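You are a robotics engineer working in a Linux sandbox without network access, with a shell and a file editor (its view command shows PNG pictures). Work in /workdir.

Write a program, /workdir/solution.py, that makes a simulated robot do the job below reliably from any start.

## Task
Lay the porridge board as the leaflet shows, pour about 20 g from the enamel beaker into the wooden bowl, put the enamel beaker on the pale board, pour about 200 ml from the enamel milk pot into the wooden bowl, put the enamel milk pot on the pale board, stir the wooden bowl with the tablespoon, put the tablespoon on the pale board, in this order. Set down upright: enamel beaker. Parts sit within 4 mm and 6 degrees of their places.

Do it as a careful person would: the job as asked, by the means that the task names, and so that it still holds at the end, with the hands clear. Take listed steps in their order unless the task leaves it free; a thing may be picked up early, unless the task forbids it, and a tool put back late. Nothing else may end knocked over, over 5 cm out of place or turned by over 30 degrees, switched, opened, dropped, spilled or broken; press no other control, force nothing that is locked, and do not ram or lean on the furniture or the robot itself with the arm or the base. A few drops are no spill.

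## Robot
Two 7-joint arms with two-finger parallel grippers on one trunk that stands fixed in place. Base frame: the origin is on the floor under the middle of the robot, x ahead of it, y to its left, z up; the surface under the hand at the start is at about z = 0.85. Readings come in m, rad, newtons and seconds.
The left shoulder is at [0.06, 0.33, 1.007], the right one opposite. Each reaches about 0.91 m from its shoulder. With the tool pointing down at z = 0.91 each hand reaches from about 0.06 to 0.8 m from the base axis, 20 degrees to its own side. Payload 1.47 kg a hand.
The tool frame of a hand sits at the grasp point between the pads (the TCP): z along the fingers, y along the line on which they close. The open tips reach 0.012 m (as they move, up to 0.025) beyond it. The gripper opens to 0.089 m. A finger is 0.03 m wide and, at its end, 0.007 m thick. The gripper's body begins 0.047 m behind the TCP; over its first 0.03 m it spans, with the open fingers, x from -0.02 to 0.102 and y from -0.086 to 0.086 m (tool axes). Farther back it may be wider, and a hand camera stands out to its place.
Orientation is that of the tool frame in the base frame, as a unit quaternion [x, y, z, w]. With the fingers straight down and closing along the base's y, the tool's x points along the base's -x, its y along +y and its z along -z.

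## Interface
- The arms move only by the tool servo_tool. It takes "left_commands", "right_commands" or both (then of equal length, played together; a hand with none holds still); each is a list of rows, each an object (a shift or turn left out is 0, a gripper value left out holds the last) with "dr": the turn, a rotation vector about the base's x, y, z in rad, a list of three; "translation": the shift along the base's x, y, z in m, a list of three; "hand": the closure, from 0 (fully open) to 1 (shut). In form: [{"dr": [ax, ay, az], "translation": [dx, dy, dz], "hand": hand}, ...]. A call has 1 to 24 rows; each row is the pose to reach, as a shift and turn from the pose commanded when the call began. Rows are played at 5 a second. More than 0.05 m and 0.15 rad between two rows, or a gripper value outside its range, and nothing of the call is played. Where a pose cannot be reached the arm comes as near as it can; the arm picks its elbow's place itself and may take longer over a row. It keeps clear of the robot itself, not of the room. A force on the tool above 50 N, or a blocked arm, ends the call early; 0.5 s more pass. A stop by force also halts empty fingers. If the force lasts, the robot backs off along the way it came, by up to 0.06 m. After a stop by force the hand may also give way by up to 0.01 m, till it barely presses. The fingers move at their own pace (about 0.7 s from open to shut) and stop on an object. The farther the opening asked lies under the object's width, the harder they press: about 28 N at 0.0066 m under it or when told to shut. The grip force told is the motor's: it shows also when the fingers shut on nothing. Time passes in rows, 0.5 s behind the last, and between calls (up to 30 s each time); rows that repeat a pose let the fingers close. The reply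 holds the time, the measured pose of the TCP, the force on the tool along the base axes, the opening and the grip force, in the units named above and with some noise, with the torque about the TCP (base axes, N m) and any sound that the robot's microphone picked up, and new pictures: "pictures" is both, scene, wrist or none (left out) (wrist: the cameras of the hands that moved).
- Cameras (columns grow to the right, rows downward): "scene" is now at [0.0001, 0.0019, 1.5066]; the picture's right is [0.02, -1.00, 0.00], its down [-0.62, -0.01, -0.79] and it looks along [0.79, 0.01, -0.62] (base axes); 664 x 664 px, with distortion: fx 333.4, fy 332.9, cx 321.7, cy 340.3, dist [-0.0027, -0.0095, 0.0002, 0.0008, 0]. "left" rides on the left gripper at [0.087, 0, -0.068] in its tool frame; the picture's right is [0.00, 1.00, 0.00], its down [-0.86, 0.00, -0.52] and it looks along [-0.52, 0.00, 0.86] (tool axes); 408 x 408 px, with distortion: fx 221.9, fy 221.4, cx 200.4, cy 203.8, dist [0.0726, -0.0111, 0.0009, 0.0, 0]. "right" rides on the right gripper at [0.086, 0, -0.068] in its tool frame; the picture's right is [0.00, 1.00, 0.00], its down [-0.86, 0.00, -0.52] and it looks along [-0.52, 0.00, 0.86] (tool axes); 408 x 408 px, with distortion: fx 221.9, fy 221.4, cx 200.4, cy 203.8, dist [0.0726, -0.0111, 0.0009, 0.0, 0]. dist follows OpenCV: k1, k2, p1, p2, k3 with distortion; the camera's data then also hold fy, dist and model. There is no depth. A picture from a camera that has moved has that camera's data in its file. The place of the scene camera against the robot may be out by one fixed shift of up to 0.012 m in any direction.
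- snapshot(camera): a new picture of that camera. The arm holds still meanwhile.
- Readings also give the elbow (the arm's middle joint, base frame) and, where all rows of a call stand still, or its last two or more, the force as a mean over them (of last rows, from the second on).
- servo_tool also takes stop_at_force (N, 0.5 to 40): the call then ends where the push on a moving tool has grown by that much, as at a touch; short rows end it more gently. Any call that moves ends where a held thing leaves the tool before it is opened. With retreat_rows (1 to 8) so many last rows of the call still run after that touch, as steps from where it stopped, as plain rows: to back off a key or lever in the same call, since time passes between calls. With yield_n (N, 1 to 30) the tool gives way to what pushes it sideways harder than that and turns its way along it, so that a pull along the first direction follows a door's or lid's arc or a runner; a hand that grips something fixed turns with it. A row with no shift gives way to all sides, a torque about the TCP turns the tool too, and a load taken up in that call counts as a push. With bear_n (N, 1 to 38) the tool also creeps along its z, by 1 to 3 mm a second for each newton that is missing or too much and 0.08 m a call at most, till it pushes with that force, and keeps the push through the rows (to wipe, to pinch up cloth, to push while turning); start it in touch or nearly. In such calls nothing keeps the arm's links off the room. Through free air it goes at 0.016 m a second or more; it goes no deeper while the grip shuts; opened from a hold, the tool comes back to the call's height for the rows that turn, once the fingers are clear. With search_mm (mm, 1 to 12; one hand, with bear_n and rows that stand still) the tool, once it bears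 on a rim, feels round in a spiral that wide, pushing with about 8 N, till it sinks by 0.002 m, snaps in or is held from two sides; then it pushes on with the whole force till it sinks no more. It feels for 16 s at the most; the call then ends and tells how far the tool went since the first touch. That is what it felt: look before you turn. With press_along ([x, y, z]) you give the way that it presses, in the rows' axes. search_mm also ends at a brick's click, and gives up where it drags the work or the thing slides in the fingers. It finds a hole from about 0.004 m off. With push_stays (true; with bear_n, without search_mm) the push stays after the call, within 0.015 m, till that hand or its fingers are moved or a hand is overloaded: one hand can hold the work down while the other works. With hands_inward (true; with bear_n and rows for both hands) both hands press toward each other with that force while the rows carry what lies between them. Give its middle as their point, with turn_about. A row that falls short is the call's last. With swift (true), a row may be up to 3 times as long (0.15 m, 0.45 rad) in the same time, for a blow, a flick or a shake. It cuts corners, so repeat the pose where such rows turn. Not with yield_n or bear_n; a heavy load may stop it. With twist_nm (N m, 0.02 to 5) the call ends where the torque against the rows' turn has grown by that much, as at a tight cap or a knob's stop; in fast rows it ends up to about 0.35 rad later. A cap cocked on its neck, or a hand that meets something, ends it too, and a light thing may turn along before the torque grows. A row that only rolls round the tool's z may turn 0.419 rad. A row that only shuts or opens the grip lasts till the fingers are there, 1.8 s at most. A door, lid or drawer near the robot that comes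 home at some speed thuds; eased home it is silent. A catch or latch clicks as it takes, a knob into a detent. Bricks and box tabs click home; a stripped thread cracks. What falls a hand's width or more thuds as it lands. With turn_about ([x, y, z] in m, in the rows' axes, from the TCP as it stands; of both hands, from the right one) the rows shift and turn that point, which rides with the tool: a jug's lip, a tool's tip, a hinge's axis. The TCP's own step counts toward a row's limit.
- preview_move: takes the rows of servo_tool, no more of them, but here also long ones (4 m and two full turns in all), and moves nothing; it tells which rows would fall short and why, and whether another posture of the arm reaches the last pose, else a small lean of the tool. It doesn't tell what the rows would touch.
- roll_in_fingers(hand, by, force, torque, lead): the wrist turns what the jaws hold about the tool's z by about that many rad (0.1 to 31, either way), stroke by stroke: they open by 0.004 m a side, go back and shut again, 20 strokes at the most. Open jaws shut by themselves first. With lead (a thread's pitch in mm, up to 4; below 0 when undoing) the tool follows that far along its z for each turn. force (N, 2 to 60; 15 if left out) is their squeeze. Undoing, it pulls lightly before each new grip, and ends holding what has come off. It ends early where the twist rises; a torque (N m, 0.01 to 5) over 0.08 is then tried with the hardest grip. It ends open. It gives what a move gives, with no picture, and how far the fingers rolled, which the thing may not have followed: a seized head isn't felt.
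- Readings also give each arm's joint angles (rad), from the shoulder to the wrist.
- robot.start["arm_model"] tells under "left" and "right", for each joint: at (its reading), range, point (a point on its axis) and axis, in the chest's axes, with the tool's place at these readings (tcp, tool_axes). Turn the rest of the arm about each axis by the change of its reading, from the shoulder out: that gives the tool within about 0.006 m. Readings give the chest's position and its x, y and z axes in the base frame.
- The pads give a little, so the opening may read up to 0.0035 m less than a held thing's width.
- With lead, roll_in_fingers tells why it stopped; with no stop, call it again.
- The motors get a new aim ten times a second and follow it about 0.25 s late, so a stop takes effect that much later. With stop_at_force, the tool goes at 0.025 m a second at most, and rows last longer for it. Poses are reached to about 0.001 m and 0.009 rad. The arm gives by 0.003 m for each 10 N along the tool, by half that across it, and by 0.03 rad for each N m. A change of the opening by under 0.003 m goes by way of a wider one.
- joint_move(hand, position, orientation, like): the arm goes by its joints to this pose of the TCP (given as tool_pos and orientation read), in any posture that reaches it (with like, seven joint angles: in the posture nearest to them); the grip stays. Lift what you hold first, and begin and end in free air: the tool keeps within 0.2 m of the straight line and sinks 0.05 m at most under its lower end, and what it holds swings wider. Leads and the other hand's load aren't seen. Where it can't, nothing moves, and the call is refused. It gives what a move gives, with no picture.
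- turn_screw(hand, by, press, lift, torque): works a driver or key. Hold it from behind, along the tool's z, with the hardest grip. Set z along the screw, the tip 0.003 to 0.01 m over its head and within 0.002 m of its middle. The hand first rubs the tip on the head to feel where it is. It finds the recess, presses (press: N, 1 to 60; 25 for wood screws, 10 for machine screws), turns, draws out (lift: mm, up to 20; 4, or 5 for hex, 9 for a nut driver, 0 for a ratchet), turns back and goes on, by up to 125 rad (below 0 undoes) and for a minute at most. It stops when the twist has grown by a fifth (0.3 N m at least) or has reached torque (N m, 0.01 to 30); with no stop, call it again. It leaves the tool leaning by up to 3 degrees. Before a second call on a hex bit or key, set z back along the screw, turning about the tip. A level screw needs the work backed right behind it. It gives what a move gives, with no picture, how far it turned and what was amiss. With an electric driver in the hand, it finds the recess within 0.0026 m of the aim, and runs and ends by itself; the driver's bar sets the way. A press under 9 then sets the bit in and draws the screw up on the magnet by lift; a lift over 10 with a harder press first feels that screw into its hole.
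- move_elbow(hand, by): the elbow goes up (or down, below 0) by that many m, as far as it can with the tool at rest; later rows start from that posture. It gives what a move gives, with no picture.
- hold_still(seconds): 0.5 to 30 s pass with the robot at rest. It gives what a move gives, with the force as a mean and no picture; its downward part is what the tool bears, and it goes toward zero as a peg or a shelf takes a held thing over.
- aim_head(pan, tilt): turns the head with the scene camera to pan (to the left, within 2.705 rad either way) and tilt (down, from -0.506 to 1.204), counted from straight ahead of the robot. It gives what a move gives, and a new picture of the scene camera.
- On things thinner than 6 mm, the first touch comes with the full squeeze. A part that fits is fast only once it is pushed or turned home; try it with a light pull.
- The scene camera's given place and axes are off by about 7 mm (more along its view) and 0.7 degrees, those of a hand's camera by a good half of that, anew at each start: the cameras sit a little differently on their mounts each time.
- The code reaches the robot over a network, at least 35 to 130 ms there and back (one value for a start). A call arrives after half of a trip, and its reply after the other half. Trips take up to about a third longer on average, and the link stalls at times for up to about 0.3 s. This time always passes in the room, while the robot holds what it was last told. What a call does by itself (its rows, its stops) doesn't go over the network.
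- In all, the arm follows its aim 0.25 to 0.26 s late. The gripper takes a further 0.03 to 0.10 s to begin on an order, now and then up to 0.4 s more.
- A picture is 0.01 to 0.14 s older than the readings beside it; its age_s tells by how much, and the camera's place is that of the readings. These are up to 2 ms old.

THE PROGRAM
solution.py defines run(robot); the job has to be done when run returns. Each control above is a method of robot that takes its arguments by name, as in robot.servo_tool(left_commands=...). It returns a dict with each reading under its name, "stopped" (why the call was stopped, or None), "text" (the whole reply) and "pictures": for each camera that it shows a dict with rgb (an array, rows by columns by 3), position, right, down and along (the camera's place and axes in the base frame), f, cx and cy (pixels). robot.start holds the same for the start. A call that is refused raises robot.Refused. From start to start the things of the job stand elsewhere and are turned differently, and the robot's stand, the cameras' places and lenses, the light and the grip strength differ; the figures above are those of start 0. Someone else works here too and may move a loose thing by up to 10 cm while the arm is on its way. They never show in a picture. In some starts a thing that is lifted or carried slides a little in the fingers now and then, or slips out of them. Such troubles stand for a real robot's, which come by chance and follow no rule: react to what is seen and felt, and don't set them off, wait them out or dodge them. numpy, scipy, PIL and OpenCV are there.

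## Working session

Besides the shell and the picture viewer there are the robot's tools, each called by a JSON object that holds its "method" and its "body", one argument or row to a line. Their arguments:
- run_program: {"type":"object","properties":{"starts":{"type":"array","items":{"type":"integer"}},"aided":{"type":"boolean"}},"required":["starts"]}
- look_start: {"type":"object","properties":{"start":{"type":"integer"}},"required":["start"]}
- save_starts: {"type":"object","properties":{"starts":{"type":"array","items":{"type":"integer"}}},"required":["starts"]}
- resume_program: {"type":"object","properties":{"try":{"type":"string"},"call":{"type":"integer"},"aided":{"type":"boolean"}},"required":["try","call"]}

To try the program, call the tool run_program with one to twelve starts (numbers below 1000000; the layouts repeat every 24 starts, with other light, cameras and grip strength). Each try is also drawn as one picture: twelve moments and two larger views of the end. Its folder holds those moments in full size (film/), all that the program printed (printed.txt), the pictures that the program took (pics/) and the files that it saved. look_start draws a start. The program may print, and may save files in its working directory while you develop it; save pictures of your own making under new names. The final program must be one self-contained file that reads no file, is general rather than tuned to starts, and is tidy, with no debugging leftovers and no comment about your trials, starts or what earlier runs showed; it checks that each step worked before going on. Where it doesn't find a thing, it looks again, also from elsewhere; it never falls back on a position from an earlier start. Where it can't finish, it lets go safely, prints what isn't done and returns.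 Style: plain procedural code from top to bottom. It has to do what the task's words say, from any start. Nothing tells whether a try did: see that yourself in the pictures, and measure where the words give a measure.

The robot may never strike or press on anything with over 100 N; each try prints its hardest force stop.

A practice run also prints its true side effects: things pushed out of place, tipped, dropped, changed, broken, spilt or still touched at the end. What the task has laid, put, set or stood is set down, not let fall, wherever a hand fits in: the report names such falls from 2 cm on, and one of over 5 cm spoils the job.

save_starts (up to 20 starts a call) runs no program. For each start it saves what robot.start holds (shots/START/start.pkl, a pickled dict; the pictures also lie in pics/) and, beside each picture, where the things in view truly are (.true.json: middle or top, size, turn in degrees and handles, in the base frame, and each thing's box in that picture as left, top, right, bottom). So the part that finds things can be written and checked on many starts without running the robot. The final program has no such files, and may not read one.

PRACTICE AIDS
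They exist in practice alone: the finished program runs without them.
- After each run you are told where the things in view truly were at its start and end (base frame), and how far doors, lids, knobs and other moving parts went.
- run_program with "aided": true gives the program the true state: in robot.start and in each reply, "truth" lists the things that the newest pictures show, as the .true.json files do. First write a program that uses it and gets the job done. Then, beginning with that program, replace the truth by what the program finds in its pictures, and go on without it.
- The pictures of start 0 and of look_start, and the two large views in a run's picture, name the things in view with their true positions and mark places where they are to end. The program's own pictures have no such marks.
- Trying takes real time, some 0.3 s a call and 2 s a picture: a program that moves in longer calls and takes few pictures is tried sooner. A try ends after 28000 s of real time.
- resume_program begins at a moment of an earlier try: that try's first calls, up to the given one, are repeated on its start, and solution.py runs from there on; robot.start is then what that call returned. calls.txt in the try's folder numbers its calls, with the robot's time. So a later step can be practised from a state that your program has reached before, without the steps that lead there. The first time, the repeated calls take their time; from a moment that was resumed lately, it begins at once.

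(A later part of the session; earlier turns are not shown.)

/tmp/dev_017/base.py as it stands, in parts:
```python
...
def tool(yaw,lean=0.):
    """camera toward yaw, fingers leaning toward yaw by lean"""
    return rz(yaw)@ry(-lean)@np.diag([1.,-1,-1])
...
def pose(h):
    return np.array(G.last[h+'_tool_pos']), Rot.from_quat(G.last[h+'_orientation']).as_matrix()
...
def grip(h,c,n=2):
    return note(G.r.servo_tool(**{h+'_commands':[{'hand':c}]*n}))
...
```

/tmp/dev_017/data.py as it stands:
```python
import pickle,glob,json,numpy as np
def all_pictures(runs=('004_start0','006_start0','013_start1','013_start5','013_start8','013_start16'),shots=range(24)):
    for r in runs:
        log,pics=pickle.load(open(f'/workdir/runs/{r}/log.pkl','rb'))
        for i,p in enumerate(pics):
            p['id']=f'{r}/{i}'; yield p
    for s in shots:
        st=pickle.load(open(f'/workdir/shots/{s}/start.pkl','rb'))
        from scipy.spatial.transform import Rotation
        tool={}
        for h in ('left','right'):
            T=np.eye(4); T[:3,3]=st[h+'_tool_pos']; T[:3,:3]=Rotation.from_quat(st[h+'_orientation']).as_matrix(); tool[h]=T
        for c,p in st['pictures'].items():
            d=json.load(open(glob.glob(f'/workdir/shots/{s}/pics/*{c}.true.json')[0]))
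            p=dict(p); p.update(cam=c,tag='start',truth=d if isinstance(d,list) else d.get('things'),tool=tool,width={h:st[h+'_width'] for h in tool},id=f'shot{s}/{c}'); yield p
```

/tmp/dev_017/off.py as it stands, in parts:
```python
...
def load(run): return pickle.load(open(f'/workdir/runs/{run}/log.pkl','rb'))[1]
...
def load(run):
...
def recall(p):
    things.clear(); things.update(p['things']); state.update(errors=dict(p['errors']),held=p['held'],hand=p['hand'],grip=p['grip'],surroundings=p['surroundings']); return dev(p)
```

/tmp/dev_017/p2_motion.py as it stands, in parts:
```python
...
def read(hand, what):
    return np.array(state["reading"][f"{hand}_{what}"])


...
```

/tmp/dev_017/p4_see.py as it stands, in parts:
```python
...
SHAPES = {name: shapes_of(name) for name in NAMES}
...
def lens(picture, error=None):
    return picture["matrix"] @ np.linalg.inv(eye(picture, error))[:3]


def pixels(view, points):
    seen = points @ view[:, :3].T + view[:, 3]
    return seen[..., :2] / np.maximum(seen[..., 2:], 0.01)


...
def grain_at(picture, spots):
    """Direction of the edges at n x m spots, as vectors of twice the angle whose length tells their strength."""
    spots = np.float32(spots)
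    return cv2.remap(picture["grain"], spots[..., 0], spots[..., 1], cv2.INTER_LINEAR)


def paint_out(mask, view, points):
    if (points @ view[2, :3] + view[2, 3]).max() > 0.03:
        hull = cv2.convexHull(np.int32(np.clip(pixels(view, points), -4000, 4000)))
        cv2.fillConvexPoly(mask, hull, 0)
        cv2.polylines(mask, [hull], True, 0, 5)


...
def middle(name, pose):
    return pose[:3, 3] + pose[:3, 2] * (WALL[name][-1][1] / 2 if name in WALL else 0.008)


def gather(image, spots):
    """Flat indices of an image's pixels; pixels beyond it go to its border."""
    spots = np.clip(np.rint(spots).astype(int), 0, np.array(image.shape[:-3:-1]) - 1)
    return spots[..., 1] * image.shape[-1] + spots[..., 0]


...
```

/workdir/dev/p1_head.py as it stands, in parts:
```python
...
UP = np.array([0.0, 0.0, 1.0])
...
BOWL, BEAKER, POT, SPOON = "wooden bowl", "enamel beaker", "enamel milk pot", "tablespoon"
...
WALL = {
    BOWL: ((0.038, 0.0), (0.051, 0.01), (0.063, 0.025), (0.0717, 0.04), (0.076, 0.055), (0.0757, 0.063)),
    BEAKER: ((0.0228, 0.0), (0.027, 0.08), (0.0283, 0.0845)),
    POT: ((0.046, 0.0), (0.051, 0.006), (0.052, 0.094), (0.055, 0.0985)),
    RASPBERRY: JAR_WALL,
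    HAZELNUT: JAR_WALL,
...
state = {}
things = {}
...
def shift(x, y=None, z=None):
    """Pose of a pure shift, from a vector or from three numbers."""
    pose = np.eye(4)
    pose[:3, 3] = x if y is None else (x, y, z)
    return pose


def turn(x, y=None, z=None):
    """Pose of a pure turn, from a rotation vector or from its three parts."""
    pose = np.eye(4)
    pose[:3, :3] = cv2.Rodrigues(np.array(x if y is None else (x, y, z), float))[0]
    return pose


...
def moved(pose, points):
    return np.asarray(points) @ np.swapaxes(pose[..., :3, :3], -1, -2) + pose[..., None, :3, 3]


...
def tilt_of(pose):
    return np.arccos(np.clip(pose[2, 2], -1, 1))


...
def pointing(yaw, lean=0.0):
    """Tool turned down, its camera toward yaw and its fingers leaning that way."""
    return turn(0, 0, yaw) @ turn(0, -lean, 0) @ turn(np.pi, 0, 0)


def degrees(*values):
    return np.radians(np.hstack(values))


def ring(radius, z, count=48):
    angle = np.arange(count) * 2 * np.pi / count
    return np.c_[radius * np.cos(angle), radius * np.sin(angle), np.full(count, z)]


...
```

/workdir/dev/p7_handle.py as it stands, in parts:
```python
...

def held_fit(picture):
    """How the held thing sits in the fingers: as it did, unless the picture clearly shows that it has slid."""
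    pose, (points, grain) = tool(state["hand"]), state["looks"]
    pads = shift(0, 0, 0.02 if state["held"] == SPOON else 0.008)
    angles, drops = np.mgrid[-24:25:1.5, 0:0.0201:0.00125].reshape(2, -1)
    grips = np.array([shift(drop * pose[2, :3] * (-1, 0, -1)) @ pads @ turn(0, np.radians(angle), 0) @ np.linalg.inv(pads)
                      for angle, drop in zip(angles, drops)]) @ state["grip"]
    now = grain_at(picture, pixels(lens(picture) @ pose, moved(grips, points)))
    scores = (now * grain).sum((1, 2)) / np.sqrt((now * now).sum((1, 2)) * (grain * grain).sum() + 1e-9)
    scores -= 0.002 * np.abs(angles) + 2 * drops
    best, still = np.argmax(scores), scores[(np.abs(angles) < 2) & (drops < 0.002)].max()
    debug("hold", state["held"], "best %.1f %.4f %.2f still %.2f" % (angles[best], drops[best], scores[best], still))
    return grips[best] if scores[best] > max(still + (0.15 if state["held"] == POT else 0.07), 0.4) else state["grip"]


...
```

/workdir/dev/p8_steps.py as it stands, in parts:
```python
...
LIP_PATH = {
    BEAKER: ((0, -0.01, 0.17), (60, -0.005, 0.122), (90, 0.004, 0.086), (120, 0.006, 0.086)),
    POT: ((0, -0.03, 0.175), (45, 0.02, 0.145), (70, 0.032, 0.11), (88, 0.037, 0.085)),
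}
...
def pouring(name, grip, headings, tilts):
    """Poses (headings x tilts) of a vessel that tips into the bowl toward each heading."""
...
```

```bash
cd /workdir; cat > /tmp/f3.py <<'E'
exec(open('/workdir/dev/off.py').read())
rows=[]
for run,idx in (('018_start25',(0,14,24)),('018_start42',(0,14,28)),('018_start40',(0,30,40))):
    P=load(run); F=[p for p in P if p['held']==BEAKER and 'check_hold' in p['tag'] and tilt_of(p['tool']['left']@p['grip'])>1.2]
    ims=[]
    for i in idx:
        q=recall(F[i]); im=F[i]['rgb'].copy()
        for u,v in pixels(lens(q)@things[BOWL],ring(0.047,0.012,60)): cv2.circle(im,(int(u),int(v)),1,(0,255,0),-1)
        ims.append(im)
    rows.append(np.hstack(ims))
cv2.imwrite('/tmp/m0.png',np.vstack(rows)[...,::-1])
E
python3 /tmp/f3.py; grep -E "lot at|weighed" runs/018_start25/printed.txt | cut -c1-100 | awk 'NR%3==1' | head -30
```

```text
[241 1090|1826]    lot at 92.0 seen 0.09 [105.632    0.0919   1.    ] [0.5951 0.0853 0.1733]
[250 1101|1890]    lot at 93.8 seen -0.00 [105.632    0.1297   1.    ] [0.5951 0.1244 0.1734]
[259 1112|1958]    lot at 95.6 seen 0.04 [105.632    0.2614   1.    ] [0.5951 0.1735 0.1736]
[268 1124|2030]    lot at 97.4 seen 0.09 [105.632    0.5733   1.    ] [0.5951 0.2499 0.174 ]
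[277 1137|2104]    lot at 98.6 seen 0.20 [105.632    1.6241   1.    ] [0.5951 0.4782 0.1755]
[286 1149|2179]    lot at 98.5 seen 0.28 [105.632    4.1646   1.    ] [0.5951 0.9825 0.1791]
[297 1162|2252]    lot at 100.3 seen 1.82 [105.632    6.2127   1.    ] [0.5951 1.3795 0.182 ]
[306 1174|2306]    lot at 99.5 seen 0.12 [105.632    8.9724   1.    ] [0.5951 1.9035 0.1857]
[315 1186|2349]    lot at 101.3 seen 0.22 [105.632    9.8067   1.    ] [0.5951 2.0458 0.1868]
[324 1199|2388]    lot at 101.9 seen 0.19 [105.632   11.3523   1.    ] [0.5951 2.3183 0.1889]
[333 1212|2422]    lot at 103.1 seen 0.30 [105.632  12.526   1.   ] [0.5951 2.5294 0.1904]
[342 1226|2445]    lot at 104.9 seen -0.00 [105.632   12.5708   1.    ] [0.5951 2.5384 0.1905]
[351 1239|2470]    lot at 106.7 seen 0.01 [105.632  12.607   1.   ] [0.5951 2.5458 0.1905]
[360 1253|2495]    lot at 108.5 seen 0.01 [105.632   12.6301   1.    ] [0.5951 2.551  0.1906]
[369 1267|2522]    lot at 110.3 seen -0.00 [105.632   12.6391   1.    ] [0.5951 2.5537 0.1906]
[378 1282|2546]    lot at 112.1 seen -0.00 [105.632   12.6391   1.    ] [0.5951 2.5549 0.1906]
[387 1296|2571]    lot at 113.9 seen -0.00 [105.632   12.6482   1.    ] [0.5951 2.5576 0.1906]
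[396 1312|2598]    lot at 115.7 seen -0.00 [105.632   12.6482   1.    ] [0.5951 2.5588 0.1906]
[405 1328|2626]    lot at 117.5 seen 0.03 [105.632   12.6784   1.    ] [0.5951 2.5652 0.1906]
[414 1343|2655]    lot at 119.3 seen 0.02 [105.632   12.7143   1.    ] [0.5951 2.5725 0.1907]
[423 1359|2683]    lot at 121.1 seen -0.00 [105.632   12.7143   1.    ] [0.5951 2.5737 0.1907]
[432 1376|2713]    lot at 122.9 seen -0.00 [105.632   12.7236   1.    ] [0.5951 2.5765 0.1907]
[441 1392|2744]    lot at 124.7 seen -0.00 [105.632   12.7326   1.    ] [0.5951 2.5792 0.1907]
[450 1409|2775]    lot at 126.5 seen -0.00 [105.632   12.7971   1.    ] [0.5951 2.5915 0.1908]
[459 1427|2807]    lot at 128.3 seen 0.01 [105.632   12.8059   1.    ] [0.5951 2.5941 0.1908]
[468 1445|2839]    lot at 130.1 seen -0.00 [105.632   12.8059   1.    ] [0.5951 2.5953 0.1908]
[477 1463|2871]    lot at 131.9 seen 0.02 [105.632   12.8416   1.    ] [0.5951 2.6026 0.1908]
[484 1506|2938]    weighed 81.5 [105.3969  18.2041   1.2936] [0.5885 1.9986 0.1567]
[487 1598|3050]    weighed 82.6 [105.1692  22.8818   1.5778] [0.5842 1.3599 0.129 ]
[490 1690|3164]    weighed 76.5 [105.1216  23.8608   1.6373] [0.5831 1.1359 0.1207]
```

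View /tmp/m0.png

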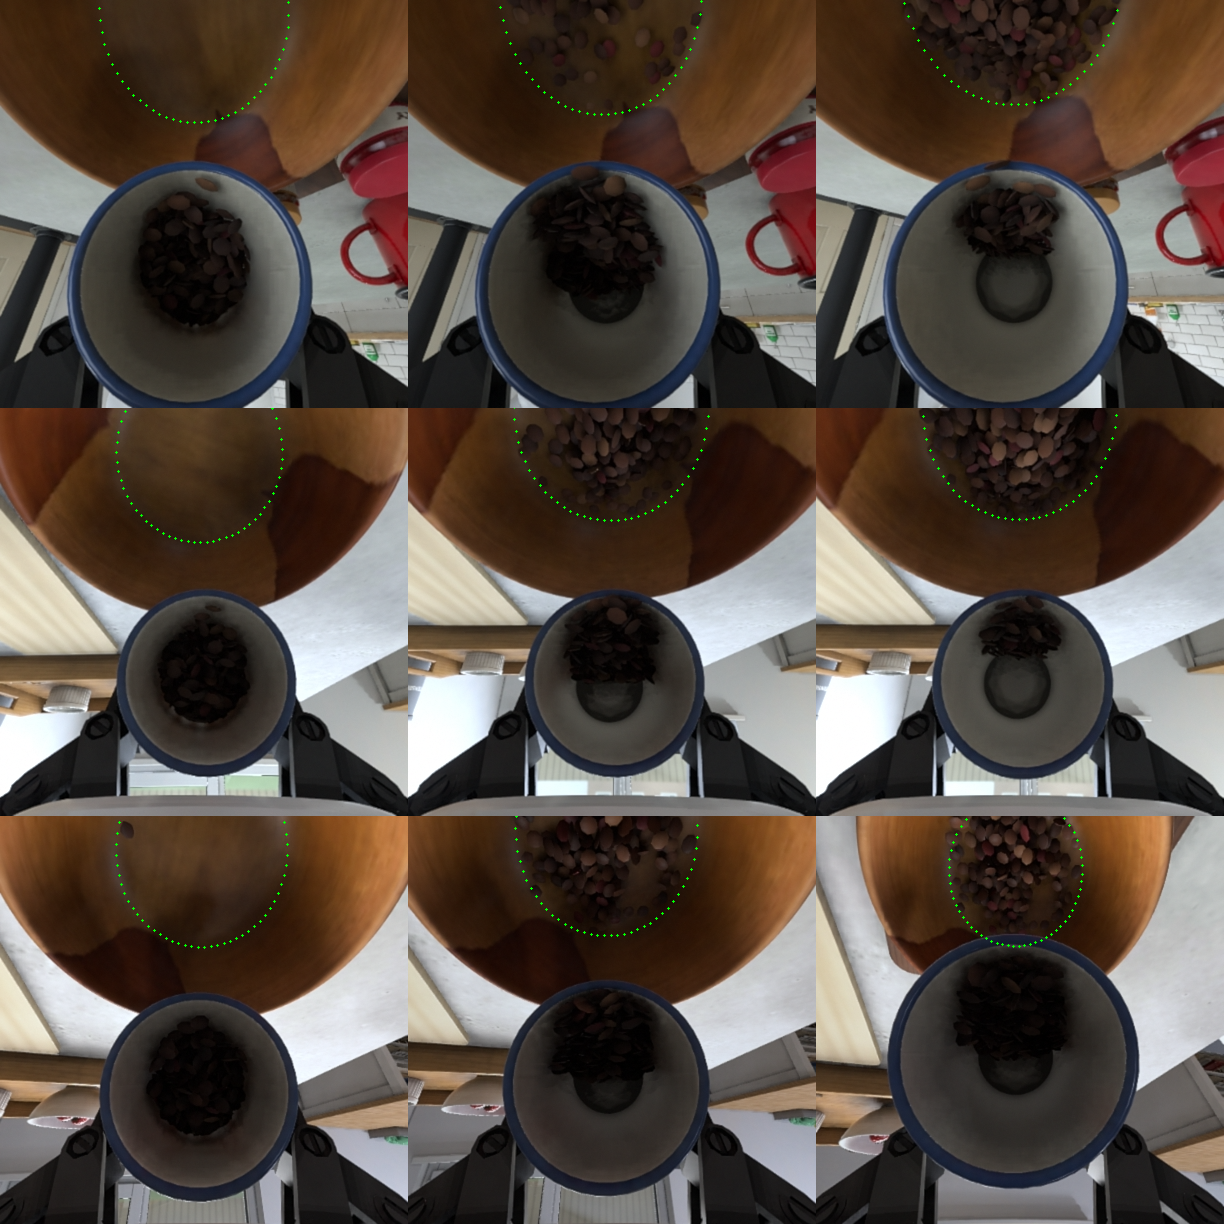

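```bash
cd /workdir; export OMP_NUM_THREADS=1 OPENBLAS_NUM_THREADS=1; cat > /tmp/f4.py <<'E'
exec(open('/workdir/dev/off.py').read())
def hf(picture):
    pose, (points, grain) = tool(state["hand"]), state["looks"]
    pads = shift(0, 0, 0.008)
    angles, drops = np.mgrid[-24:24.5:1, -0.002:0.0201:0.001].reshape(2, -1)
    way=state["grip"][:3,2]
    grips = np.array([pads @ turn(0, np.radians(angle), 0) @ np.linalg.inv(pads) @ shift(drop * way)
                      for angle, drop in zip(angles, drops)]) @ state["grip"]
    now = grain_at(picture, pixels(lens(picture) @ pose, moved(grips, points)))
    scores = (now * grain).sum((1, 2)) / np.sqrt((now * now).sum((1, 2)) * (grain * grain).sum() + 1e-9)
    scores -= 0.002 * np.abs(angles) + 2 * np.abs(drops)
    best, still = np.argmax(scores), scores[(np.abs(angles) < 2) & (np.abs(drops) < 0.002)].max()
    return (grips[best] if scores[best] > max(still + 0.07, 0.4) else state["grip"]),(angles[best],1000*drops[best],scores[best],still)
for run in sys.argv[1:]:
    P=load(run); S=pickle.load(open(f'/workdir/runs/{run}/saves.pkl','rb'))
    F=[p for p in P if p['held']==BEAKER and 'check_hold' in p['tag']]
    if run.endswith('47'): F=[p for p in F if p['call']>180]
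    s=S[F[0]['call']][0]; grip=g0=s['grip']; out=[]; last=None
    for p in F[:45]:
        q=recall(p); state['looks']=s['looks']; state['grip']=grip
        new,info=hf(q); ch=new is not grip; grip=new
        t=[t for t in p['truth'] if t['name']==BEAKER][0]; T=p['tool'][p['hand']]; B=T@grip
        e=(np.linalg.inv(T)@np.r_[t['centre'],1])[:3]-middle(BEAKER,grip); dt=t['tilt']-np.degrees(tilt_of(B))
        cur=np.r_[e[0]*1000,e[2]*1000,dt]
        slid=1000*(middle(BEAKER,grip)-middle(BEAKER,g0))@grip[:3,2]
        if ch or last is None or np.abs(cur-last).max()>2: out.append('%d%s s%.0f e(%.0f,%.0f,%.0f°)'%(p['call'],'[%.0f,%.0f %.2f/%.2f]'%info if ch else '[%.2f]'%info[3],slid,*cur)); last=cur
    print(run[9:],' '.join(out[:9]),flush=True)
E
python3 /tmp/f4.py 018_start{24,25,34,40,41} > /tmp/a.txt & python3 /tmp/f4.py 018_start{42,43,44,45,46,47} > /tmp/b.txt; wait; cat /tmp/a.txt /tmp/b.txt
python3 - <<'E'
import pickle
print([(round(p['left']['f']),round(p['left']['cy']),p['left']['rgb'].shape[0]) for p in (pickle.load(open(f'/workdir/shots/{k}/start.pkl','rb'))['pictures'] for k in range(24))])
E
```

```text
24 158[0.96] s0 e(-0,2,-0°) 189[4,0 0.86/0.77] s0 e(1,2,1°) 215[-3,0 0.81/0.69] s0 e(2,3,-2°) 242[0.79] s0 e(5,5,-6°) 274[0,4 0.80/0.72] s4 e(4,6,-9°)
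25 205[0.95] s0 e(0,-2,-0°) 236[0.83] s0 e(2,-0,-3°) 244[4,0 0.86/0.78] s0 e(2,-1,1°)
34 207[0.89] s0 e(-1,-2,-0°) 238[0.74] s0 e(1,-1,-4°) 243[5,0 0.76/0.68] s0 e(1,-1,1°) 249[-4,0 0.75/0.68] s0 e(2,1,-3°) 347[0.74] s0 e(3,1,-5°) 390[0.65] s0 e(2,1,-7°)
40 175[0.90] s0 e(-0,-0,-0°) 206[0.76] s0 e(0,0,-3°) 286[0.73] s0 e(1,3,-4°) 289[0.75] s0 e(3,3,-7°) 294[-2,3 0.76/0.67] s3 e(5,5,-12°) 306[1,3 0.76/0.69] s6 e(5,6,-16°) 309[0,6 0.70/0.59] s12 e(6,8,-18°) 320[-2,7 0.69/0.43] s19 e(6,9,-18°) 340[-3,5 0.60/0.23] s24 e(6,11,-18°)
41 221[0.90] s0 e(0,-0,1°) 252[0.80] s0 e(2,2,-2°) 270[0.71] s0 e(4,3,-5°) 276[-1,4 0.72/0.65] s4 e(4,4,-9°) 305[-2,6 0.68/0.57] s10 e(4,8,-15°) 316[-1,5 0.63/0.52] s15 e(7,9,-18°) 366[-5,4 0.59/0.45] s19 e(6,8,-22°)
42 172[0.92] s0 e(-1,-0,1°) 203[0.77] s0 e(0,1,-3°) 218[3,-1 0.78/0.69] s-1 e(-1,0,-0°) 302[0.77] s-1 e(2,1,-2°)
43 163[0.98] s0 e(0,-1,1°) 194[0.75] s0 e(1,0,-3°)
44 164[0.86] s0 e(-0,0,1°) 167[-1,4 0.74/0.57] s4 e(-0,2,0°) 195[0.65] s4 e(-1,2,-3°) 222[3,-2 0.67/0.56] s2 e(1,1,-1°) 275[-3,2 0.64/0.56] s4 e(0,4,-4°) 299[-2,4 0.59/0.44] s8 e(3,4,-9°) 317[0.65] s8 e(2,5,10°) 320[0.61] s8 e(2,4,-11°)
45 172[0.90] s0 e(0,-2,1°) 203[1,-2 0.73/0.61] s-2 e(3,-1,-3°) 283[0.76] s-2 e(3,-0,-5°)
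46 161[0.94] s0 e(1,2,0°) 195[0.70] s0 e(0,2,-2°) 201[0.67] s0 e(6,3,-5°) 228[0,6 0.61/0.39] s6 e(4,4,-7°) 272[-4,9 0.57/0.36] s15 e(4,7,-11°) 307[-1,4 0.55/0.47] s19 e(4,8,-9°) 317[-1,4 0.58/0.44] s23 e(3,9,-9°) 331[0,5 0.47/0.32] s28 e(2,9,-7°)
47 187[0.96] s0 e(0,-1,-0°) 218[0.82] s0 e(0,-0,-2°) 290[3,-1 0.80/0.68] s-1 e(1,-1,1°) 325[0.87] s-1 e(2,-1,-2°)
[(222, 204, 408), (222, 204, 408), (222, 204, 408), (222, 204, 408), (222, 204, 408), (222, 204, 408), (222, 204, 408), (222, 204, 408), (222, 204, 408), (222, 204, 408), (222, 204, 408), (222, 204, 408), (222, 204, 408), (222, 204, 408), (222, 204, 408), (222, 204, 408), (222, 204, 408), (222, 204, 408), (222, 204, 408), (222, 204, 408), (222, 204, 408), (222, 204, 408), (222, 204, 408), (222, 204, 408)]
```

```bash
cd /workdir; cat /tmp/v6.py; python3 - <<'E'
import pickle,glob,numpy as np
np.set_printoptions(precision=3,suppress=True)
for r in sorted(glob.glob('/workdir/runs/018_*')):
    L,P=pickle.load(open(r+'/log.pkl','rb'))
    p=[p for p in P if p['cam']=='left'][0]; s=[p for p in P if p['cam']=='scene'][0]
    T=np.linalg.inv(p['tool']['left'])
    print(r[-7:],round(p['f']),round(p['cy']),(T@np.r_[p['position'],1])[:3],T[:3,:3]@p['along'],round(s['f']))
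E
grep -h "move ended" runs/018_*/printed.txt | grep -v "as was asked" | cut -c1-230
```

```text
import pickle,sys,numpy as np
np.set_printoptions(precision=3,suppress=True,linewidth=170)
for run in sys.argv[1:]:
    L,P=pickle.load(open(f'/workdir/runs/{run}/log.pkl','rb'))
    for k,(n,c,r) in enumerate(L):
        if r.get('stopped') and 'left the tool' in r['stopped']:
            print(run,r['stopped'][:40])
            for n2,c2,r2 in L[k-4:k+2]: print('   ',n2,c2,r2['time'],np.array(r2['left_tool_pos']),r2['left_width'],np.array(r2['right_tool_pos']),r2['right_width'],[ (a,b) for a,b in r2.items() if 'sound' in a or 'heard' in a])
            for p in [p for p in P if p['call']<=n][-1:]: print('   held',p['held'],p['things'][p['held']][:3,3] if p['held'] else None)
start24 222 204 [ 0.086  0.    -0.068] [-0.517  0.001  0.856] 322
start25 222 204 [ 0.087 -0.    -0.068] [-0.517  0.002  0.856] 362
start29 222 204 [ 0.086  0.001 -0.068] [-0.518  0.001  0.856] 364
start34 222 204 [ 0.088 -0.    -0.067] [-0.516  0.002  0.856] 366
start40 222 204 [ 0.087 -0.    -0.068] [-0.517 -0.001  0.856] 352
start41 222 204 [ 0.086 -0.001 -0.068] [-0.517  0.002  0.856] 315
start42 222 204 [ 0.087  0.001 -0.068] [-0.516  0.001  0.857] 306
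start43 222 204 [ 0.088 -0.    -0.068] [-0.516  0.     0.857] 308
start44 222 204 [ 0.087  0.001 -0.069] [-0.517  0.     0.856] 356
start45 222 204 [ 0.087  0.    -0.069] [-0.516  0.001  0.857] 312
start46 222 204 [ 0.086 -0.    -0.068] [-0.517  0.002  0.856] 348
start47 222 204 [ 0.087 -0.001 -0.068] [-0.515  0.003  0.857] 348
[125 237|607] move ended left stopped in row 8 (left hand): the held thing left the tool; the commanded pose is now the measured one 0.4017184331345296 [ 0.176  0.445  0.073  1.414 -0.11   0.937  0.241] 
[619 3413|6125] move ended right stopped in row 11 (right hand): the held thing left the tool; the commanded pose is now the measured one 0.5654808596299492 [-0.939 -0.098  1.347  2.093  0.103  1.075 -0.522] 
[140 247|628] move ended left stopped in row 7 (left hand): the held thing left the tool; the commanded pose is now the measured one 0.3254976331718736 [-0.375  0.394  0.77   1.574 -0.6    1.105  1.086] 
[433 1392|3132] move ended left stopped in row 6 (left hand): the force on the tool passed its limit at 61 N (the readings are from after the stop); the commanded pose is now the measured one 0.08634007665677104 [ 0.688  0.922  0.
[434 1393|3136] move ended left stopped in row 2 (left hand): the force on the tool passed its limit at 50 N (the readings are from after the stop); the commanded pose is now the measured one 0.032423336721653984 [ 0.677  0.929  0
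[435 1394|3137] move ended left stopped in row 1 (left hand): the force on the tool passed its limit at 50 N (the readings are from after the stop); the commanded pose is now the measured one 0.2190278632237403 [ 0.682  0.929  0.3
[354 1665|3194] move ended left stopped in row 8 (left hand): the held thing left the tool; the commanded pose is now the measured one 0.17183604454432877 [-0.773 -0.384  0.487  2.068  0.463  1.546 -0.419] 
[380 1829|3789] move ended right stopped in row 7 (right hand): the held thing left the tool; the commanded pose is now the measured one 0.671243544995307 [-1.222 -0.478  1.798  1.613  0.178  1.33  -0.284] 
[383 1937|3566] move ended right stopped in row 5 (right hand): the arm was blocked (arm near the robot's body); the commanded pose is now the measured one 0.2829455999375168 [ 0.377 -0.969 -0.538  3.039  0.916  0.11  -1.445] 
```

```bash
cd /workdir; python3 - <<'E'
import pickle,sys,glob,numpy as np
np.set_printoptions(precision=3,suppress=True,linewidth=170)
for run in sorted(glob.glob('runs/0[01]*_start*')):
    try: L,P=pickle.load(open(run+'/log.pkl','rb'))
    except Exception: continue
    try:
      for k,(n,c,r) in enumerate(L):
        if r.get('stopped') and 'left the tool' in r['stopped']:
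            h='left' if '(left' in r['stopped'] else 'right'
            p=[p for p in P if p['call']<=n][-1]
            print(run[5:],p.get('held'),r['stopped'][11:17],' | '.join('%.1f %s w%.0f'%(r2['time'],np.array(r2[h+'_tool_pos']),1000*r2[h+'_width']) for n2,c2,r2 in L[k-2:k+1]), [b for a,b in r.items() if 'sound' in a or 'heard' in a])
    except Exception as e: pass
E
```

```text
014_start1 tablespoon row 15 440.3 [ 0.567 -0.368  0.881] w16 | 441.2 [ 0.567 -0.369  0.896] w16 | 445.7 [ 0.433 -0.127  1.002] w0 []
014_start1 tablespoon row 9  473.7 [ 0.419 -0.207  0.881] w16 | 474.6 [ 0.419 -0.207  0.896] w16 | 477.8 [ 0.421 -0.162  1.031] w0 []
014_start23 hazelnut jar row 8  172.6 [0.752 0.136 0.905] w48 | 173.5 [0.751 0.135 0.918] w48 | 176.4 [0.712 0.096 1.022] w0 []
015_start16 tablespoon row 2  1625.2 [ 0.678 -0.271  0.882] w40 | 1626.6 [ 0.678 -0.271  0.882] w18 | 1627.9 [ 0.677 -0.271  0.89 ] w0 []
016_start7 enamel milk pot row 11 249.1 [0.408 0.289 0.943] w7 | 250.6 [0.404 0.291 0.955] w7 | 254.5 [0.486 0.222 1.071] w0 ['thud']
017_start11 enamel beaker row 8  1133.4 [0.53  0.087 1.006] w54 | 1135.0 [0.533 0.108 0.978] w54 | 1137.4 [0.529 0.095 1.01 ] w0 []
017_start12 enamel beaker row 3  1089.6 [0.494 0.099 0.977] w54 | 1092.5 [0.506 0.112 1.003] w51 | 1093.6 [0.501 0.106 0.988] w0 []
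017_start14 enamel beaker row 3  1014.7 [0.526 0.145 0.978] w51 | 1017.1 [0.523 0.137 0.977] w51 | 1018.2 [0.526 0.143 0.978] w0 []
017_start3 enamel beaker row 6  1216.3 [ 0.467 -0.049  0.979] w52 | 1219.5 [ 0.453 -0.064  1.022] w52 | 1221.3 [ 0.466 -0.052  0.978] w0 []
017_start7 enamel beaker row 11 1185.0 [0.505 0.027 1.01 ] w53 | 1186.8 [0.493 0.013 0.976] w53 | 1190.3 [0.505 0.034 1.007] w0 []
017_start9 enamel beaker row 4  1148.6 [0.472 0.066 0.978] w53 | 1152.3 [0.493 0.077 1.015] w50 | 1153.5 [0.487 0.071 0.999] w0 []
018_start34 hazelnut jar row 8  232.2 [0.774 0.224 0.905] w48 | 233.4 [0.773 0.224 0.919] w48 | 236.7 [0.724 0.184 1.02 ] w0 []
018_start34 tablespoon row 11 3407.6 [ 0.566 -0.279  0.877] w16 | 3408.9 [ 0.568 -0.28   0.891] w16 | 3412.6 [ 0.476 -0.135  0.957] w0 []
018_start41 hazelnut jar row 7  243.0 [0.686 0.245 0.905] w47 | 244.1 [0.686 0.244 0.919] w47 | 246.8 [0.672 0.223 1.019] w0 []
018_start44 wooden bowl row 8  1657.5 [0.343 0.446 1.055] w8 | 1663.2 [0.334 0.474 1.088] w8 | 1665.2 [0.43  0.321 1.075] w0 ['thud, thud']
018_start46 wooden bowl row 7  1825.1 [0.462 0.029 0.915] w7 | 1826.3 [0.461 0.029 0.93 ] w7 | 1829.1 [0.462 0.027 1.054] w0 []
```

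```bash
cd /workdir; sed -n '/STEP lay the raspberry/,$p' runs/018_start29/printed.txt | grep -v "picture\|chose . None\|chose left None\|chose right None" | cut -c1-190 | head -70
```

```text
[65 121|374] STEP lay the raspberry jar on the porridge board
[68 125|384]    there? porridge board scene 0.91 0.85
[68 125|385] chose right raspberry jar cost 4.48 room 0.013 arm 0.088 margin 0.56 jerk 0.28 reach 0.586 own 0.15 of 21
[70 130|392]    rated raspberry jar 0.92 [ 0.6931 -0.0183  0.8712] 135 91
[74 133|401]    rated raspberry jar 0.91 [ 0.6937 -0.0182  0.8698] 107 92
[74 133|401] located raspberry jar | err mm [ 2.7  1.8 -4.2] yaw 107/4 tilt 92.2/90
[77 138|412]    there? porridge board scene 0.91 0.85
[79 143|420]    rated raspberry jar 0.9 [ 0.6924 -0.0194  0.8708] 146 90
[83 148|432]    rated raspberry jar 0.92 [ 0.6909 -0.0187  0.8734] 152 90
[83 148|432] located raspberry jar | err mm [-0.1  1.3 -0.6] yaw 152/4 tilt 90.3/90
[86 154|443]    there? porridge board scene 0.91 0.85
[86 154|445] chose right raspberry jar cost 4.43 room 0.014 arm 0.088 margin 0.56 jerk 0.29 reach 0.586 own 0.15 of 21
[88 159|452]    rated raspberry jar 0.93 [ 0.693  -0.0185  0.8701] 173 90
[92 162|460]    rated raspberry jar 0.93 [ 0.692  -0.0188  0.8717] 158 90
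[92 162|460] located raspberry jar | err mm [ 1.   1.2 -2.3] yaw 158/4 tilt 90.2/90
[95 168|471]    there? porridge board scene 0.91 0.85
[97 172|479]    rated raspberry jar 0.91 [ 0.6923 -0.0206  0.8707] 153 90
[101 178|491]    rated raspberry jar 0.92 [ 0.6905 -0.0191  0.8737] 138 90
[101 178|491] located raspberry jar | err mm [-0.5  0.9 -0.3] yaw 138/4 tilt 90.5/90
[104 184|501]    there? porridge board scene 0.91 0.85
[104 184|502] chose right raspberry jar cost 4.48 room 0.013 arm 0.088 margin 0.56 jerk 0.29 reach 0.585 own 0.15 of 21
[106 188|509]    rated raspberry jar 0.93 [ 0.6932 -0.0192  0.8702] -128 89
[110 192|518]    rated raspberry jar 0.94 [ 0.6929 -0.0189  0.8707] 124 91
[110 192|518] located raspberry jar | err mm [ 1.9  1.1 -3.3] yaw 124/4 tilt 90.8/90
[113 197|531]    there? porridge board scene 0.91 0.85
[115 202|538]    rated raspberry jar 0.94 [ 0.6935 -0.0188  0.8694] 174 90
[119 207|548]    rated raspberry jar 0.93 [ 0.6916 -0.019   0.8721] -155 90
[119 207|548] located raspberry jar | err mm [ 0.6  1.  -1.9] yaw -155/4 tilt 89.8/90
[122 212|560]    there? porridge board scene 0.91 0.85
[124 217|568]    rated raspberry jar 0.91 [ 0.6922 -0.0209  0.8701] -168 90
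[128 222|577]    rated raspberry jar 0.91 [ 0.6907 -0.019   0.8733] 137 91
[128 222|578] located raspberry jar | err mm [-0.3  1.  -0.7] yaw 137/4 tilt 90.6/90
[131 228|588]    there? porridge board scene 0.91 0.85
[131 228|590] chose right raspberry jar cost 4.51 room 0.013 arm 0.087 margin 0.56 jerk 0.28 reach 0.585 own 0.15 of 21
[133 233|597]    rated raspberry jar 0.93 [ 0.6934 -0.019   0.8697] -134 90
[137 238|607]    rated raspberry jar 0.92 [ 0.6911 -0.0187  0.8732] 138 91
[137 238|607] located raspberry jar | err mm [ 0.1  1.3 -0.8] yaw 138/4 tilt 90.5/90
[137 238|609] chose right raspberry jar cost 5.32 room 0.013 arm 0.095 margin 0.49 jerk 0.48 reach 0.586 own 0.18 of 19
[139 243|616] chose right raspberry jar cost 4.50 room 0.013 arm 0.088 margin 0.56 jerk 0.29 reach 0.586 own 0.15 of 21
[141 248|622]    still there? raspberry jar 0.89 0.90 | err mm [ 0.1  1.3 -0.8] yaw 138/4 tilt 90.5/90
[145 253|628] grasped raspberry jar 0.0475 [ 0.0004 -0.0001  0.0019] | err mm [ 0.1  1.3 -0.8] yaw 138/4 tilt 90.5/90
[148 254|635] hold raspberry jar best 1.5 0.0000 0.65 still 0.65
[148 254|635]    width 0.0475 | err mm [-1.   1.7  1.1] yaw 148/4 tilt 90.4/90
[149 254|639]    there? porridge board scene 0.91 0.85
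[149 254|639]    there? enamel milk pot scene 0.74 0.78
[149 254|641] chose right raspberry jar cost 2.23 room 0.026 arm 0.086 margin 0.68 jerk 0.12 reach 0.586 own 0.14 of 19
[151 260|650] hold raspberry jar best 4.5 0.0000 0.47 still 0.46
[151 260|650]    width 0.0473 | err mm [-4.1 -1.1 -0.9] yaw 0/43 tilt 0.2/2
[152 260|656]    there? enamel beaker scene 0.12 0.95
[152 260|656]    rated enamel beaker 0.35 [ 0.7329 -0.1539  0.8923] 0 0
[152 260|656]    rated enamel beaker 0.38 [ 0.7588 -0.1029  0.8923] 0 0
[152 260|656]    rated enamel beaker 0.35 [ 0.5523 -0.1069  0.9082] 0 0
[152 260|656] moved: enamel beaker None | err mm [ 0.6  1.4 -0.5] yaw 0/-11 tilt 0.0/0
[155 267|665]    stopped: servo_tool stopped in row 9 (right hand): the force on the tool changed by as much as was asked; the commanded pose now lies on the row's line, as far along as the 
[155 267|665] move ended right stopped in row 9 (right hand): the force on the tool changed by as much as was asked; the commanded pose now lies on the row's line, as far along as the tool g
[155 267|665] lowered raspberry jar -0.0005 [ 0.0002 -0.0006] True
Stopped: the raspberry jar could not be taken.
[157 270|669] recover the raspberry jar could not be taken
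Not done: lay the raspberry jar on the porridge board.
Not done: lay the hazelnut jar on the porridge board.
Not done: pour 20 g from the enamel beaker.
Not done: put the enamel beaker on the pale board.
Not done: pour 200 ml from the enamel milk pot.
Not done: put the enamel milk pot on the pale board.
Not done: stir the wooden bowl.
Not done: put the tablespoon on the pale board.
Not done: check that everything is still in its place.
wall 679.9286801815033 cpu 68.962335686
```

```bash
cd /workdir; cat > /tmp/t6.py <<'E'
exec(open('/workdir/dev/off.py').read())
P=load('018_start42'); F=[p for p in P if p['held']==BEAKER and 'check_hold' in p['tag']]
q=recall(F[3]); state['errors']['left']=np.zeros(6); cam=np.linalg.inv(F[3]['tool']['left'])@q['pose']
grid=np.dstack([*np.mgrid[-50:51,-50:51]/1000,np.full((101,101),0.012)]); disc=np.linalg.norm(grid[...,:2],axis=2)<0.047
for ahead,h in ((0.002,0.096),(0.015,0.1),(0.015,0.115),(0.025,0.1),(0.025,0.115),(0.03,0.125),(0.035,0.11),(0.035,0.125),(0.02,0.13)):
    LIP_PATH[BEAKER]=((0,ahead,h),(120,ahead,h)); out=[]
    for lean in (56,66,74):
      for sag in (0,6):
        grip=np.linalg.inv(shift(0,0,0.04)@pointing(0,np.radians(lean-sag))@shift(0,0,-0.008))
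        B=pouring(BEAKER,grip,[0.],[82])[0,0]; T=B@np.linalg.inv(grip)
        q['pose']=T@cam; sp=pixels(lens(q)@things[BOWL],grid); m=q['inside'].copy(); v0=(m.ravel()[gather(m,sp)]>0)[disc].mean(); paint_out(m,lens(q),moved(B,SHAPES[BEAKER][0]))
        vis=m.ravel()[gather(m,sp)]>0
        out.append('%d: %.2f/%.2f'%(lean-sag,v0,vis[disc].mean()))
    print(ahead,h,' | '.join(out),'cam',(q['pose'][:3,3]-things[BOWL][:3,3]))
E
python3 /tmp/t6.py
```

```text
0.002 0.096 56: 0.82/0.82 | 50: 0.71/0.71 | 66: 0.97/0.97 | 60: 0.89/0.89 | 74: 1.00/0.98 | 68: 0.99/0.99 cam [ 0.0558 -0.0009  0.171 ]
0.015 0.1 56: 0.94/0.94 | 50: 0.85/0.85 | 66: 1.00/1.00 | 60: 0.99/0.99 | 74: 1.00/0.90 | 68: 1.00/0.99 cam [ 0.0688 -0.0009  0.175 ]
0.015 0.115 56: 0.90/0.90 | 50: 0.78/0.78 | 66: 1.00/1.00 | 60: 0.97/0.97 | 74: 1.00/0.96 | 68: 1.00/1.00 cam [ 0.0688 -0.0009  0.19  ]
0.025 0.1 56: 1.00/1.00 | 50: 0.95/0.95 | 66: 1.00/0.97 | 60: 1.00/1.00 | 74: 1.00/0.80 | 68: 1.00/0.93 cam [ 0.0788 -0.0009  0.175 ]
0.025 0.115 56: 0.98/0.98 | 50: 0.89/0.89 | 66: 1.00/1.00 | 60: 1.00/1.00 | 74: 1.00/0.88 | 68: 1.00/0.99 cam [ 0.0788 -0.0009  0.19  ]
0.03 0.125 56: 0.99/0.99 | 50: 0.90/0.90 | 66: 1.00/1.00 | 60: 1.00/1.00 | 74: 1.00/0.89 | 68: 1.00/1.00 cam [ 0.0838 -0.0009  0.2   ]
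0.035 0.11 56: 1.00/1.00 | 50: 0.99/0.99 | 66: 1.00/0.95 | 60: 1.00/1.00 | 74: 1.00/0.75 | 68: 1.00/0.91 cam [ 0.0888 -0.0009  0.185 ]
0.035 0.125 56: 1.00/1.00 | 50: 0.95/0.95 | 66: 1.00/1.00 | 60: 1.00/1.00 | 74: 1.00/0.84 | 68: 1.00/0.98 cam [ 0.0888 -0.0009  0.2   ]
0.02 0.13 56: 0.91/0.91 | 50: 0.77/0.77 | 66: 1.00/1.00 | 60: 0.98/0.98 | 74: 1.00/0.98 | 68: 1.00/1.00 cam [ 0.0738 -0.0009  0.205 ]
```

```bash
cd /workdir; export OMP_NUM_THREADS=1 OPENBLAS_NUM_THREADS=1; python3 - <<'E'
def sub(f,a,b):
    s=open(f).read(); assert s.count(a)==1,(f,a,s.count(a)); open(f,'w').write(s.replace(a,b))
sub('dev/p7_handle.py','''def held_fit(picture):''','''def slide(length):
    """How the held thing's pose in the tool changes when it slides so far.

    Things slide downward, but the beaker's taper presses it out mouth first, and its foot sinks meanwhile.
    """
    name, grip = state["held"], state["grip"]
    if name != BEAKER:
        return shift(length * state["up"] * (-1, 0, -1))
    mouth = moved(grip, [WALL[name][-1][1] * UP])[0]
    sinking = 23 * min(length, 0.008) * np.sin(tilt_of(things[name]))
    return shift(mouth + length * grip[:3, 2]) @ turn(0, sinking, 0) @ shift(-mouth)


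def held_fit(picture):'''.replace('state["up"]','tool(state["hand"])[2, :3]'))
sub('dev/p7_handle.py','''    grips = np.array([shift(drop * pose[2, :3] * (-1, 0, -1)) @ pads @''','''    grips = np.array([slide(drop) @ pads @''')
E
cat > /tmp/f4.py <<'E'
exec(open('/workdir/dev/off.py').read())
INFO=['']
def debug(*a): INFO[0]=a[-1]
for run in sys.argv[1:]:
    P=load(run); S=pickle.load(open(f'/workdir/runs/{run}/saves.pkl','rb'))
    F=[p for p in P if p['held']==BEAKER and 'check_hold' in p['tag']]
    if run.endswith('47'): F=[p for p in F if p['call']>180]
    s=S[F[0]['call']][0]; grip=g0=s['grip']; out=[]; last=None
    for p in F[:60]:
        q=recall(p); state['looks']=s['looks']; state['grip']=grip; things[BEAKER]=tool('left')@grip
        new=held_fit(q); ch=new is not grip; grip=new
        t=[t for t in p['truth'] if t['name']==BEAKER][0]; T=p['tool'][p['hand']]; B=T@grip
        e=(np.linalg.inv(T)@np.r_[t['centre'],1])[:3]-middle(BEAKER,grip); dt=t['tilt']-np.degrees(tilt_of(B))
        cur=np.r_[e[0]*1000,e[2]*1000,dt]
        hh=1000*moved(np.linalg.inv(grip),[(0,0,0.008)])[0,2]
        if ch or last is None or np.abs(cur-last).max()>2: out.append('%d%s h%.0f e(%.0f,%.0f,%.0f°)'%(p['call'],'[%s]'%INFO[0][5:] if ch else '',hh,*cur)); last=cur
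    print(run[9:],' '.join(out[:8]).replace(' still ','/').replace(' 0.00',' ').replace(' 0.0',' '),flush=True)
E
python3 /tmp/f4.py 018_start{24,25,34,40,41} > /tmp/a.txt & python3 /tmp/f4.py 018_start{42,43,44,45,46,47} > /tmp/b.txt; wait; cat /tmp/a.txt /tmp/b.txt
```

```text
24 158 h40 e(-0,2,-0°) 189[4.5 00 0.83/0.72] h40 e(1,2,2°) 215[-3.0 00 0.80/0.69] h40 e(2,3,-2°) 242 h40 e(5,5,-6°) 274 h40 e(7,4,-8°) 343[-1.5 50 0.84/0.76] h35 e(4,7,2°)
25 205 h40 e(0,-2,-0°) 236[3.0 00 0.88/0.79] h40 e(2,-0,0°) 292[4.5 00 0.82/0.68] h40 e(1,-2,3°) 312[-3.0 00 0.82/0.75] h40 e(2,-1,1°)
34 207 h40 e(-1,-2,-0°) 238[4.5 00 0.77/0.69] h40 e(1,-1,1°) 249 h40 e(2,1,1°) 347 h40 e(3,1,-1°) 390 h40 e(2,1,-3°) 407 h40 e(5,1,-8°)
40 175 h40 e(-0,-0,-0°) 206[3.0 00 0.79/0.71] h40 e(0,1,0°) 286[-3.0 00 0.71/0.64] h40 e(1,3,-4°) 289 h40 e(3,3,-7°) 294[1.5 37 0.79/0.69] h37 e(2,2,-4°) 306 h37 e(5,2,-9°) 309[1.5 75 0.74/0.51] h31 e(-0,1,1°) 320[-4.5 63 0.72/0.44] h26 e(-2,-1,5°)
41 221 h40 e(0,-0,1°) 252 h40 e(2,2,-2°) 270 h40 e(4,3,-5°) 276 h40 e(7,2,-8°) 279[-3.0 25 0.77/0.69] h37 e(4,2,-8°) 305[0.0 37 0.69/0.60] h34 e(4,2,-7°) 316[1.5 75 0.71/0.50] h29 e(0,0,2°) 366[-3.0 25 0.68/0.53] h27 e(1,-2,3°)
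42 172 h40 e(-1,-0,1°) 203 h40 e(0,1,-3°) 218[3.0 00 0.75/0.64] h40 e(-1,1,-0°) 302 h40 e(1,2,-2°)
43 163 h40 e(0,-1,1°) 194 h40 e(1,0,-3°) 197[4.5 00 0.79/0.70] h40 e(0,-1,1°)
44 164 h40 e(-0,0,1°) 167[-1.5 37 0.75/0.59] h36 e(-0,2,-0°) 195 h36 e(-1,2,-4°) 222[6.0 00 0.58/0.49] h36 e(-1,2,1°) 275 h36 e(1,4,2°) 284[-4.5 00 0.68/0.60] h36 e(1,3,-3°) 299[0.0 50 0.65/0.50] h32 e(0,1,0°)
45 172 h40 e(0,-2,1°) 203[4.5 00 0.64/0.53] h40 e(1,-0,1°) 238[4.5 00 0.62/0.53] h40 e(0,-1,4°) 244[-4.5 00 0.67/0.58] h40 e(2,-0,0°) 283 h40 e(2,1,-2°)
46 161 h40 e(1,2,0°) 195 h40 e(0,2,-2°) 201 h40 e(6,3,-5°) 228[-1.5 50 0.69/0.42] h35 e(2,-0,-2°) 272[-1.5 75 0.67/0.34] h29 e(1,-3,6°) 307[-4.5 25 0.61/0.51] h27 e(2,-5,7°) 317[-4.5 25 0.61/0.51] h26 e(2,-7,8°) 331[-4.5 25 0.52/0.40] h24 e(3,-10,8°)
47 187 h40 e(0,-1,-0°) 218 h40 e(0,-0,-2°) 290[4.5 00 0.74/0.63] h40 e(0,0,2°) 325 h40 e(1,-1,-0°)
```

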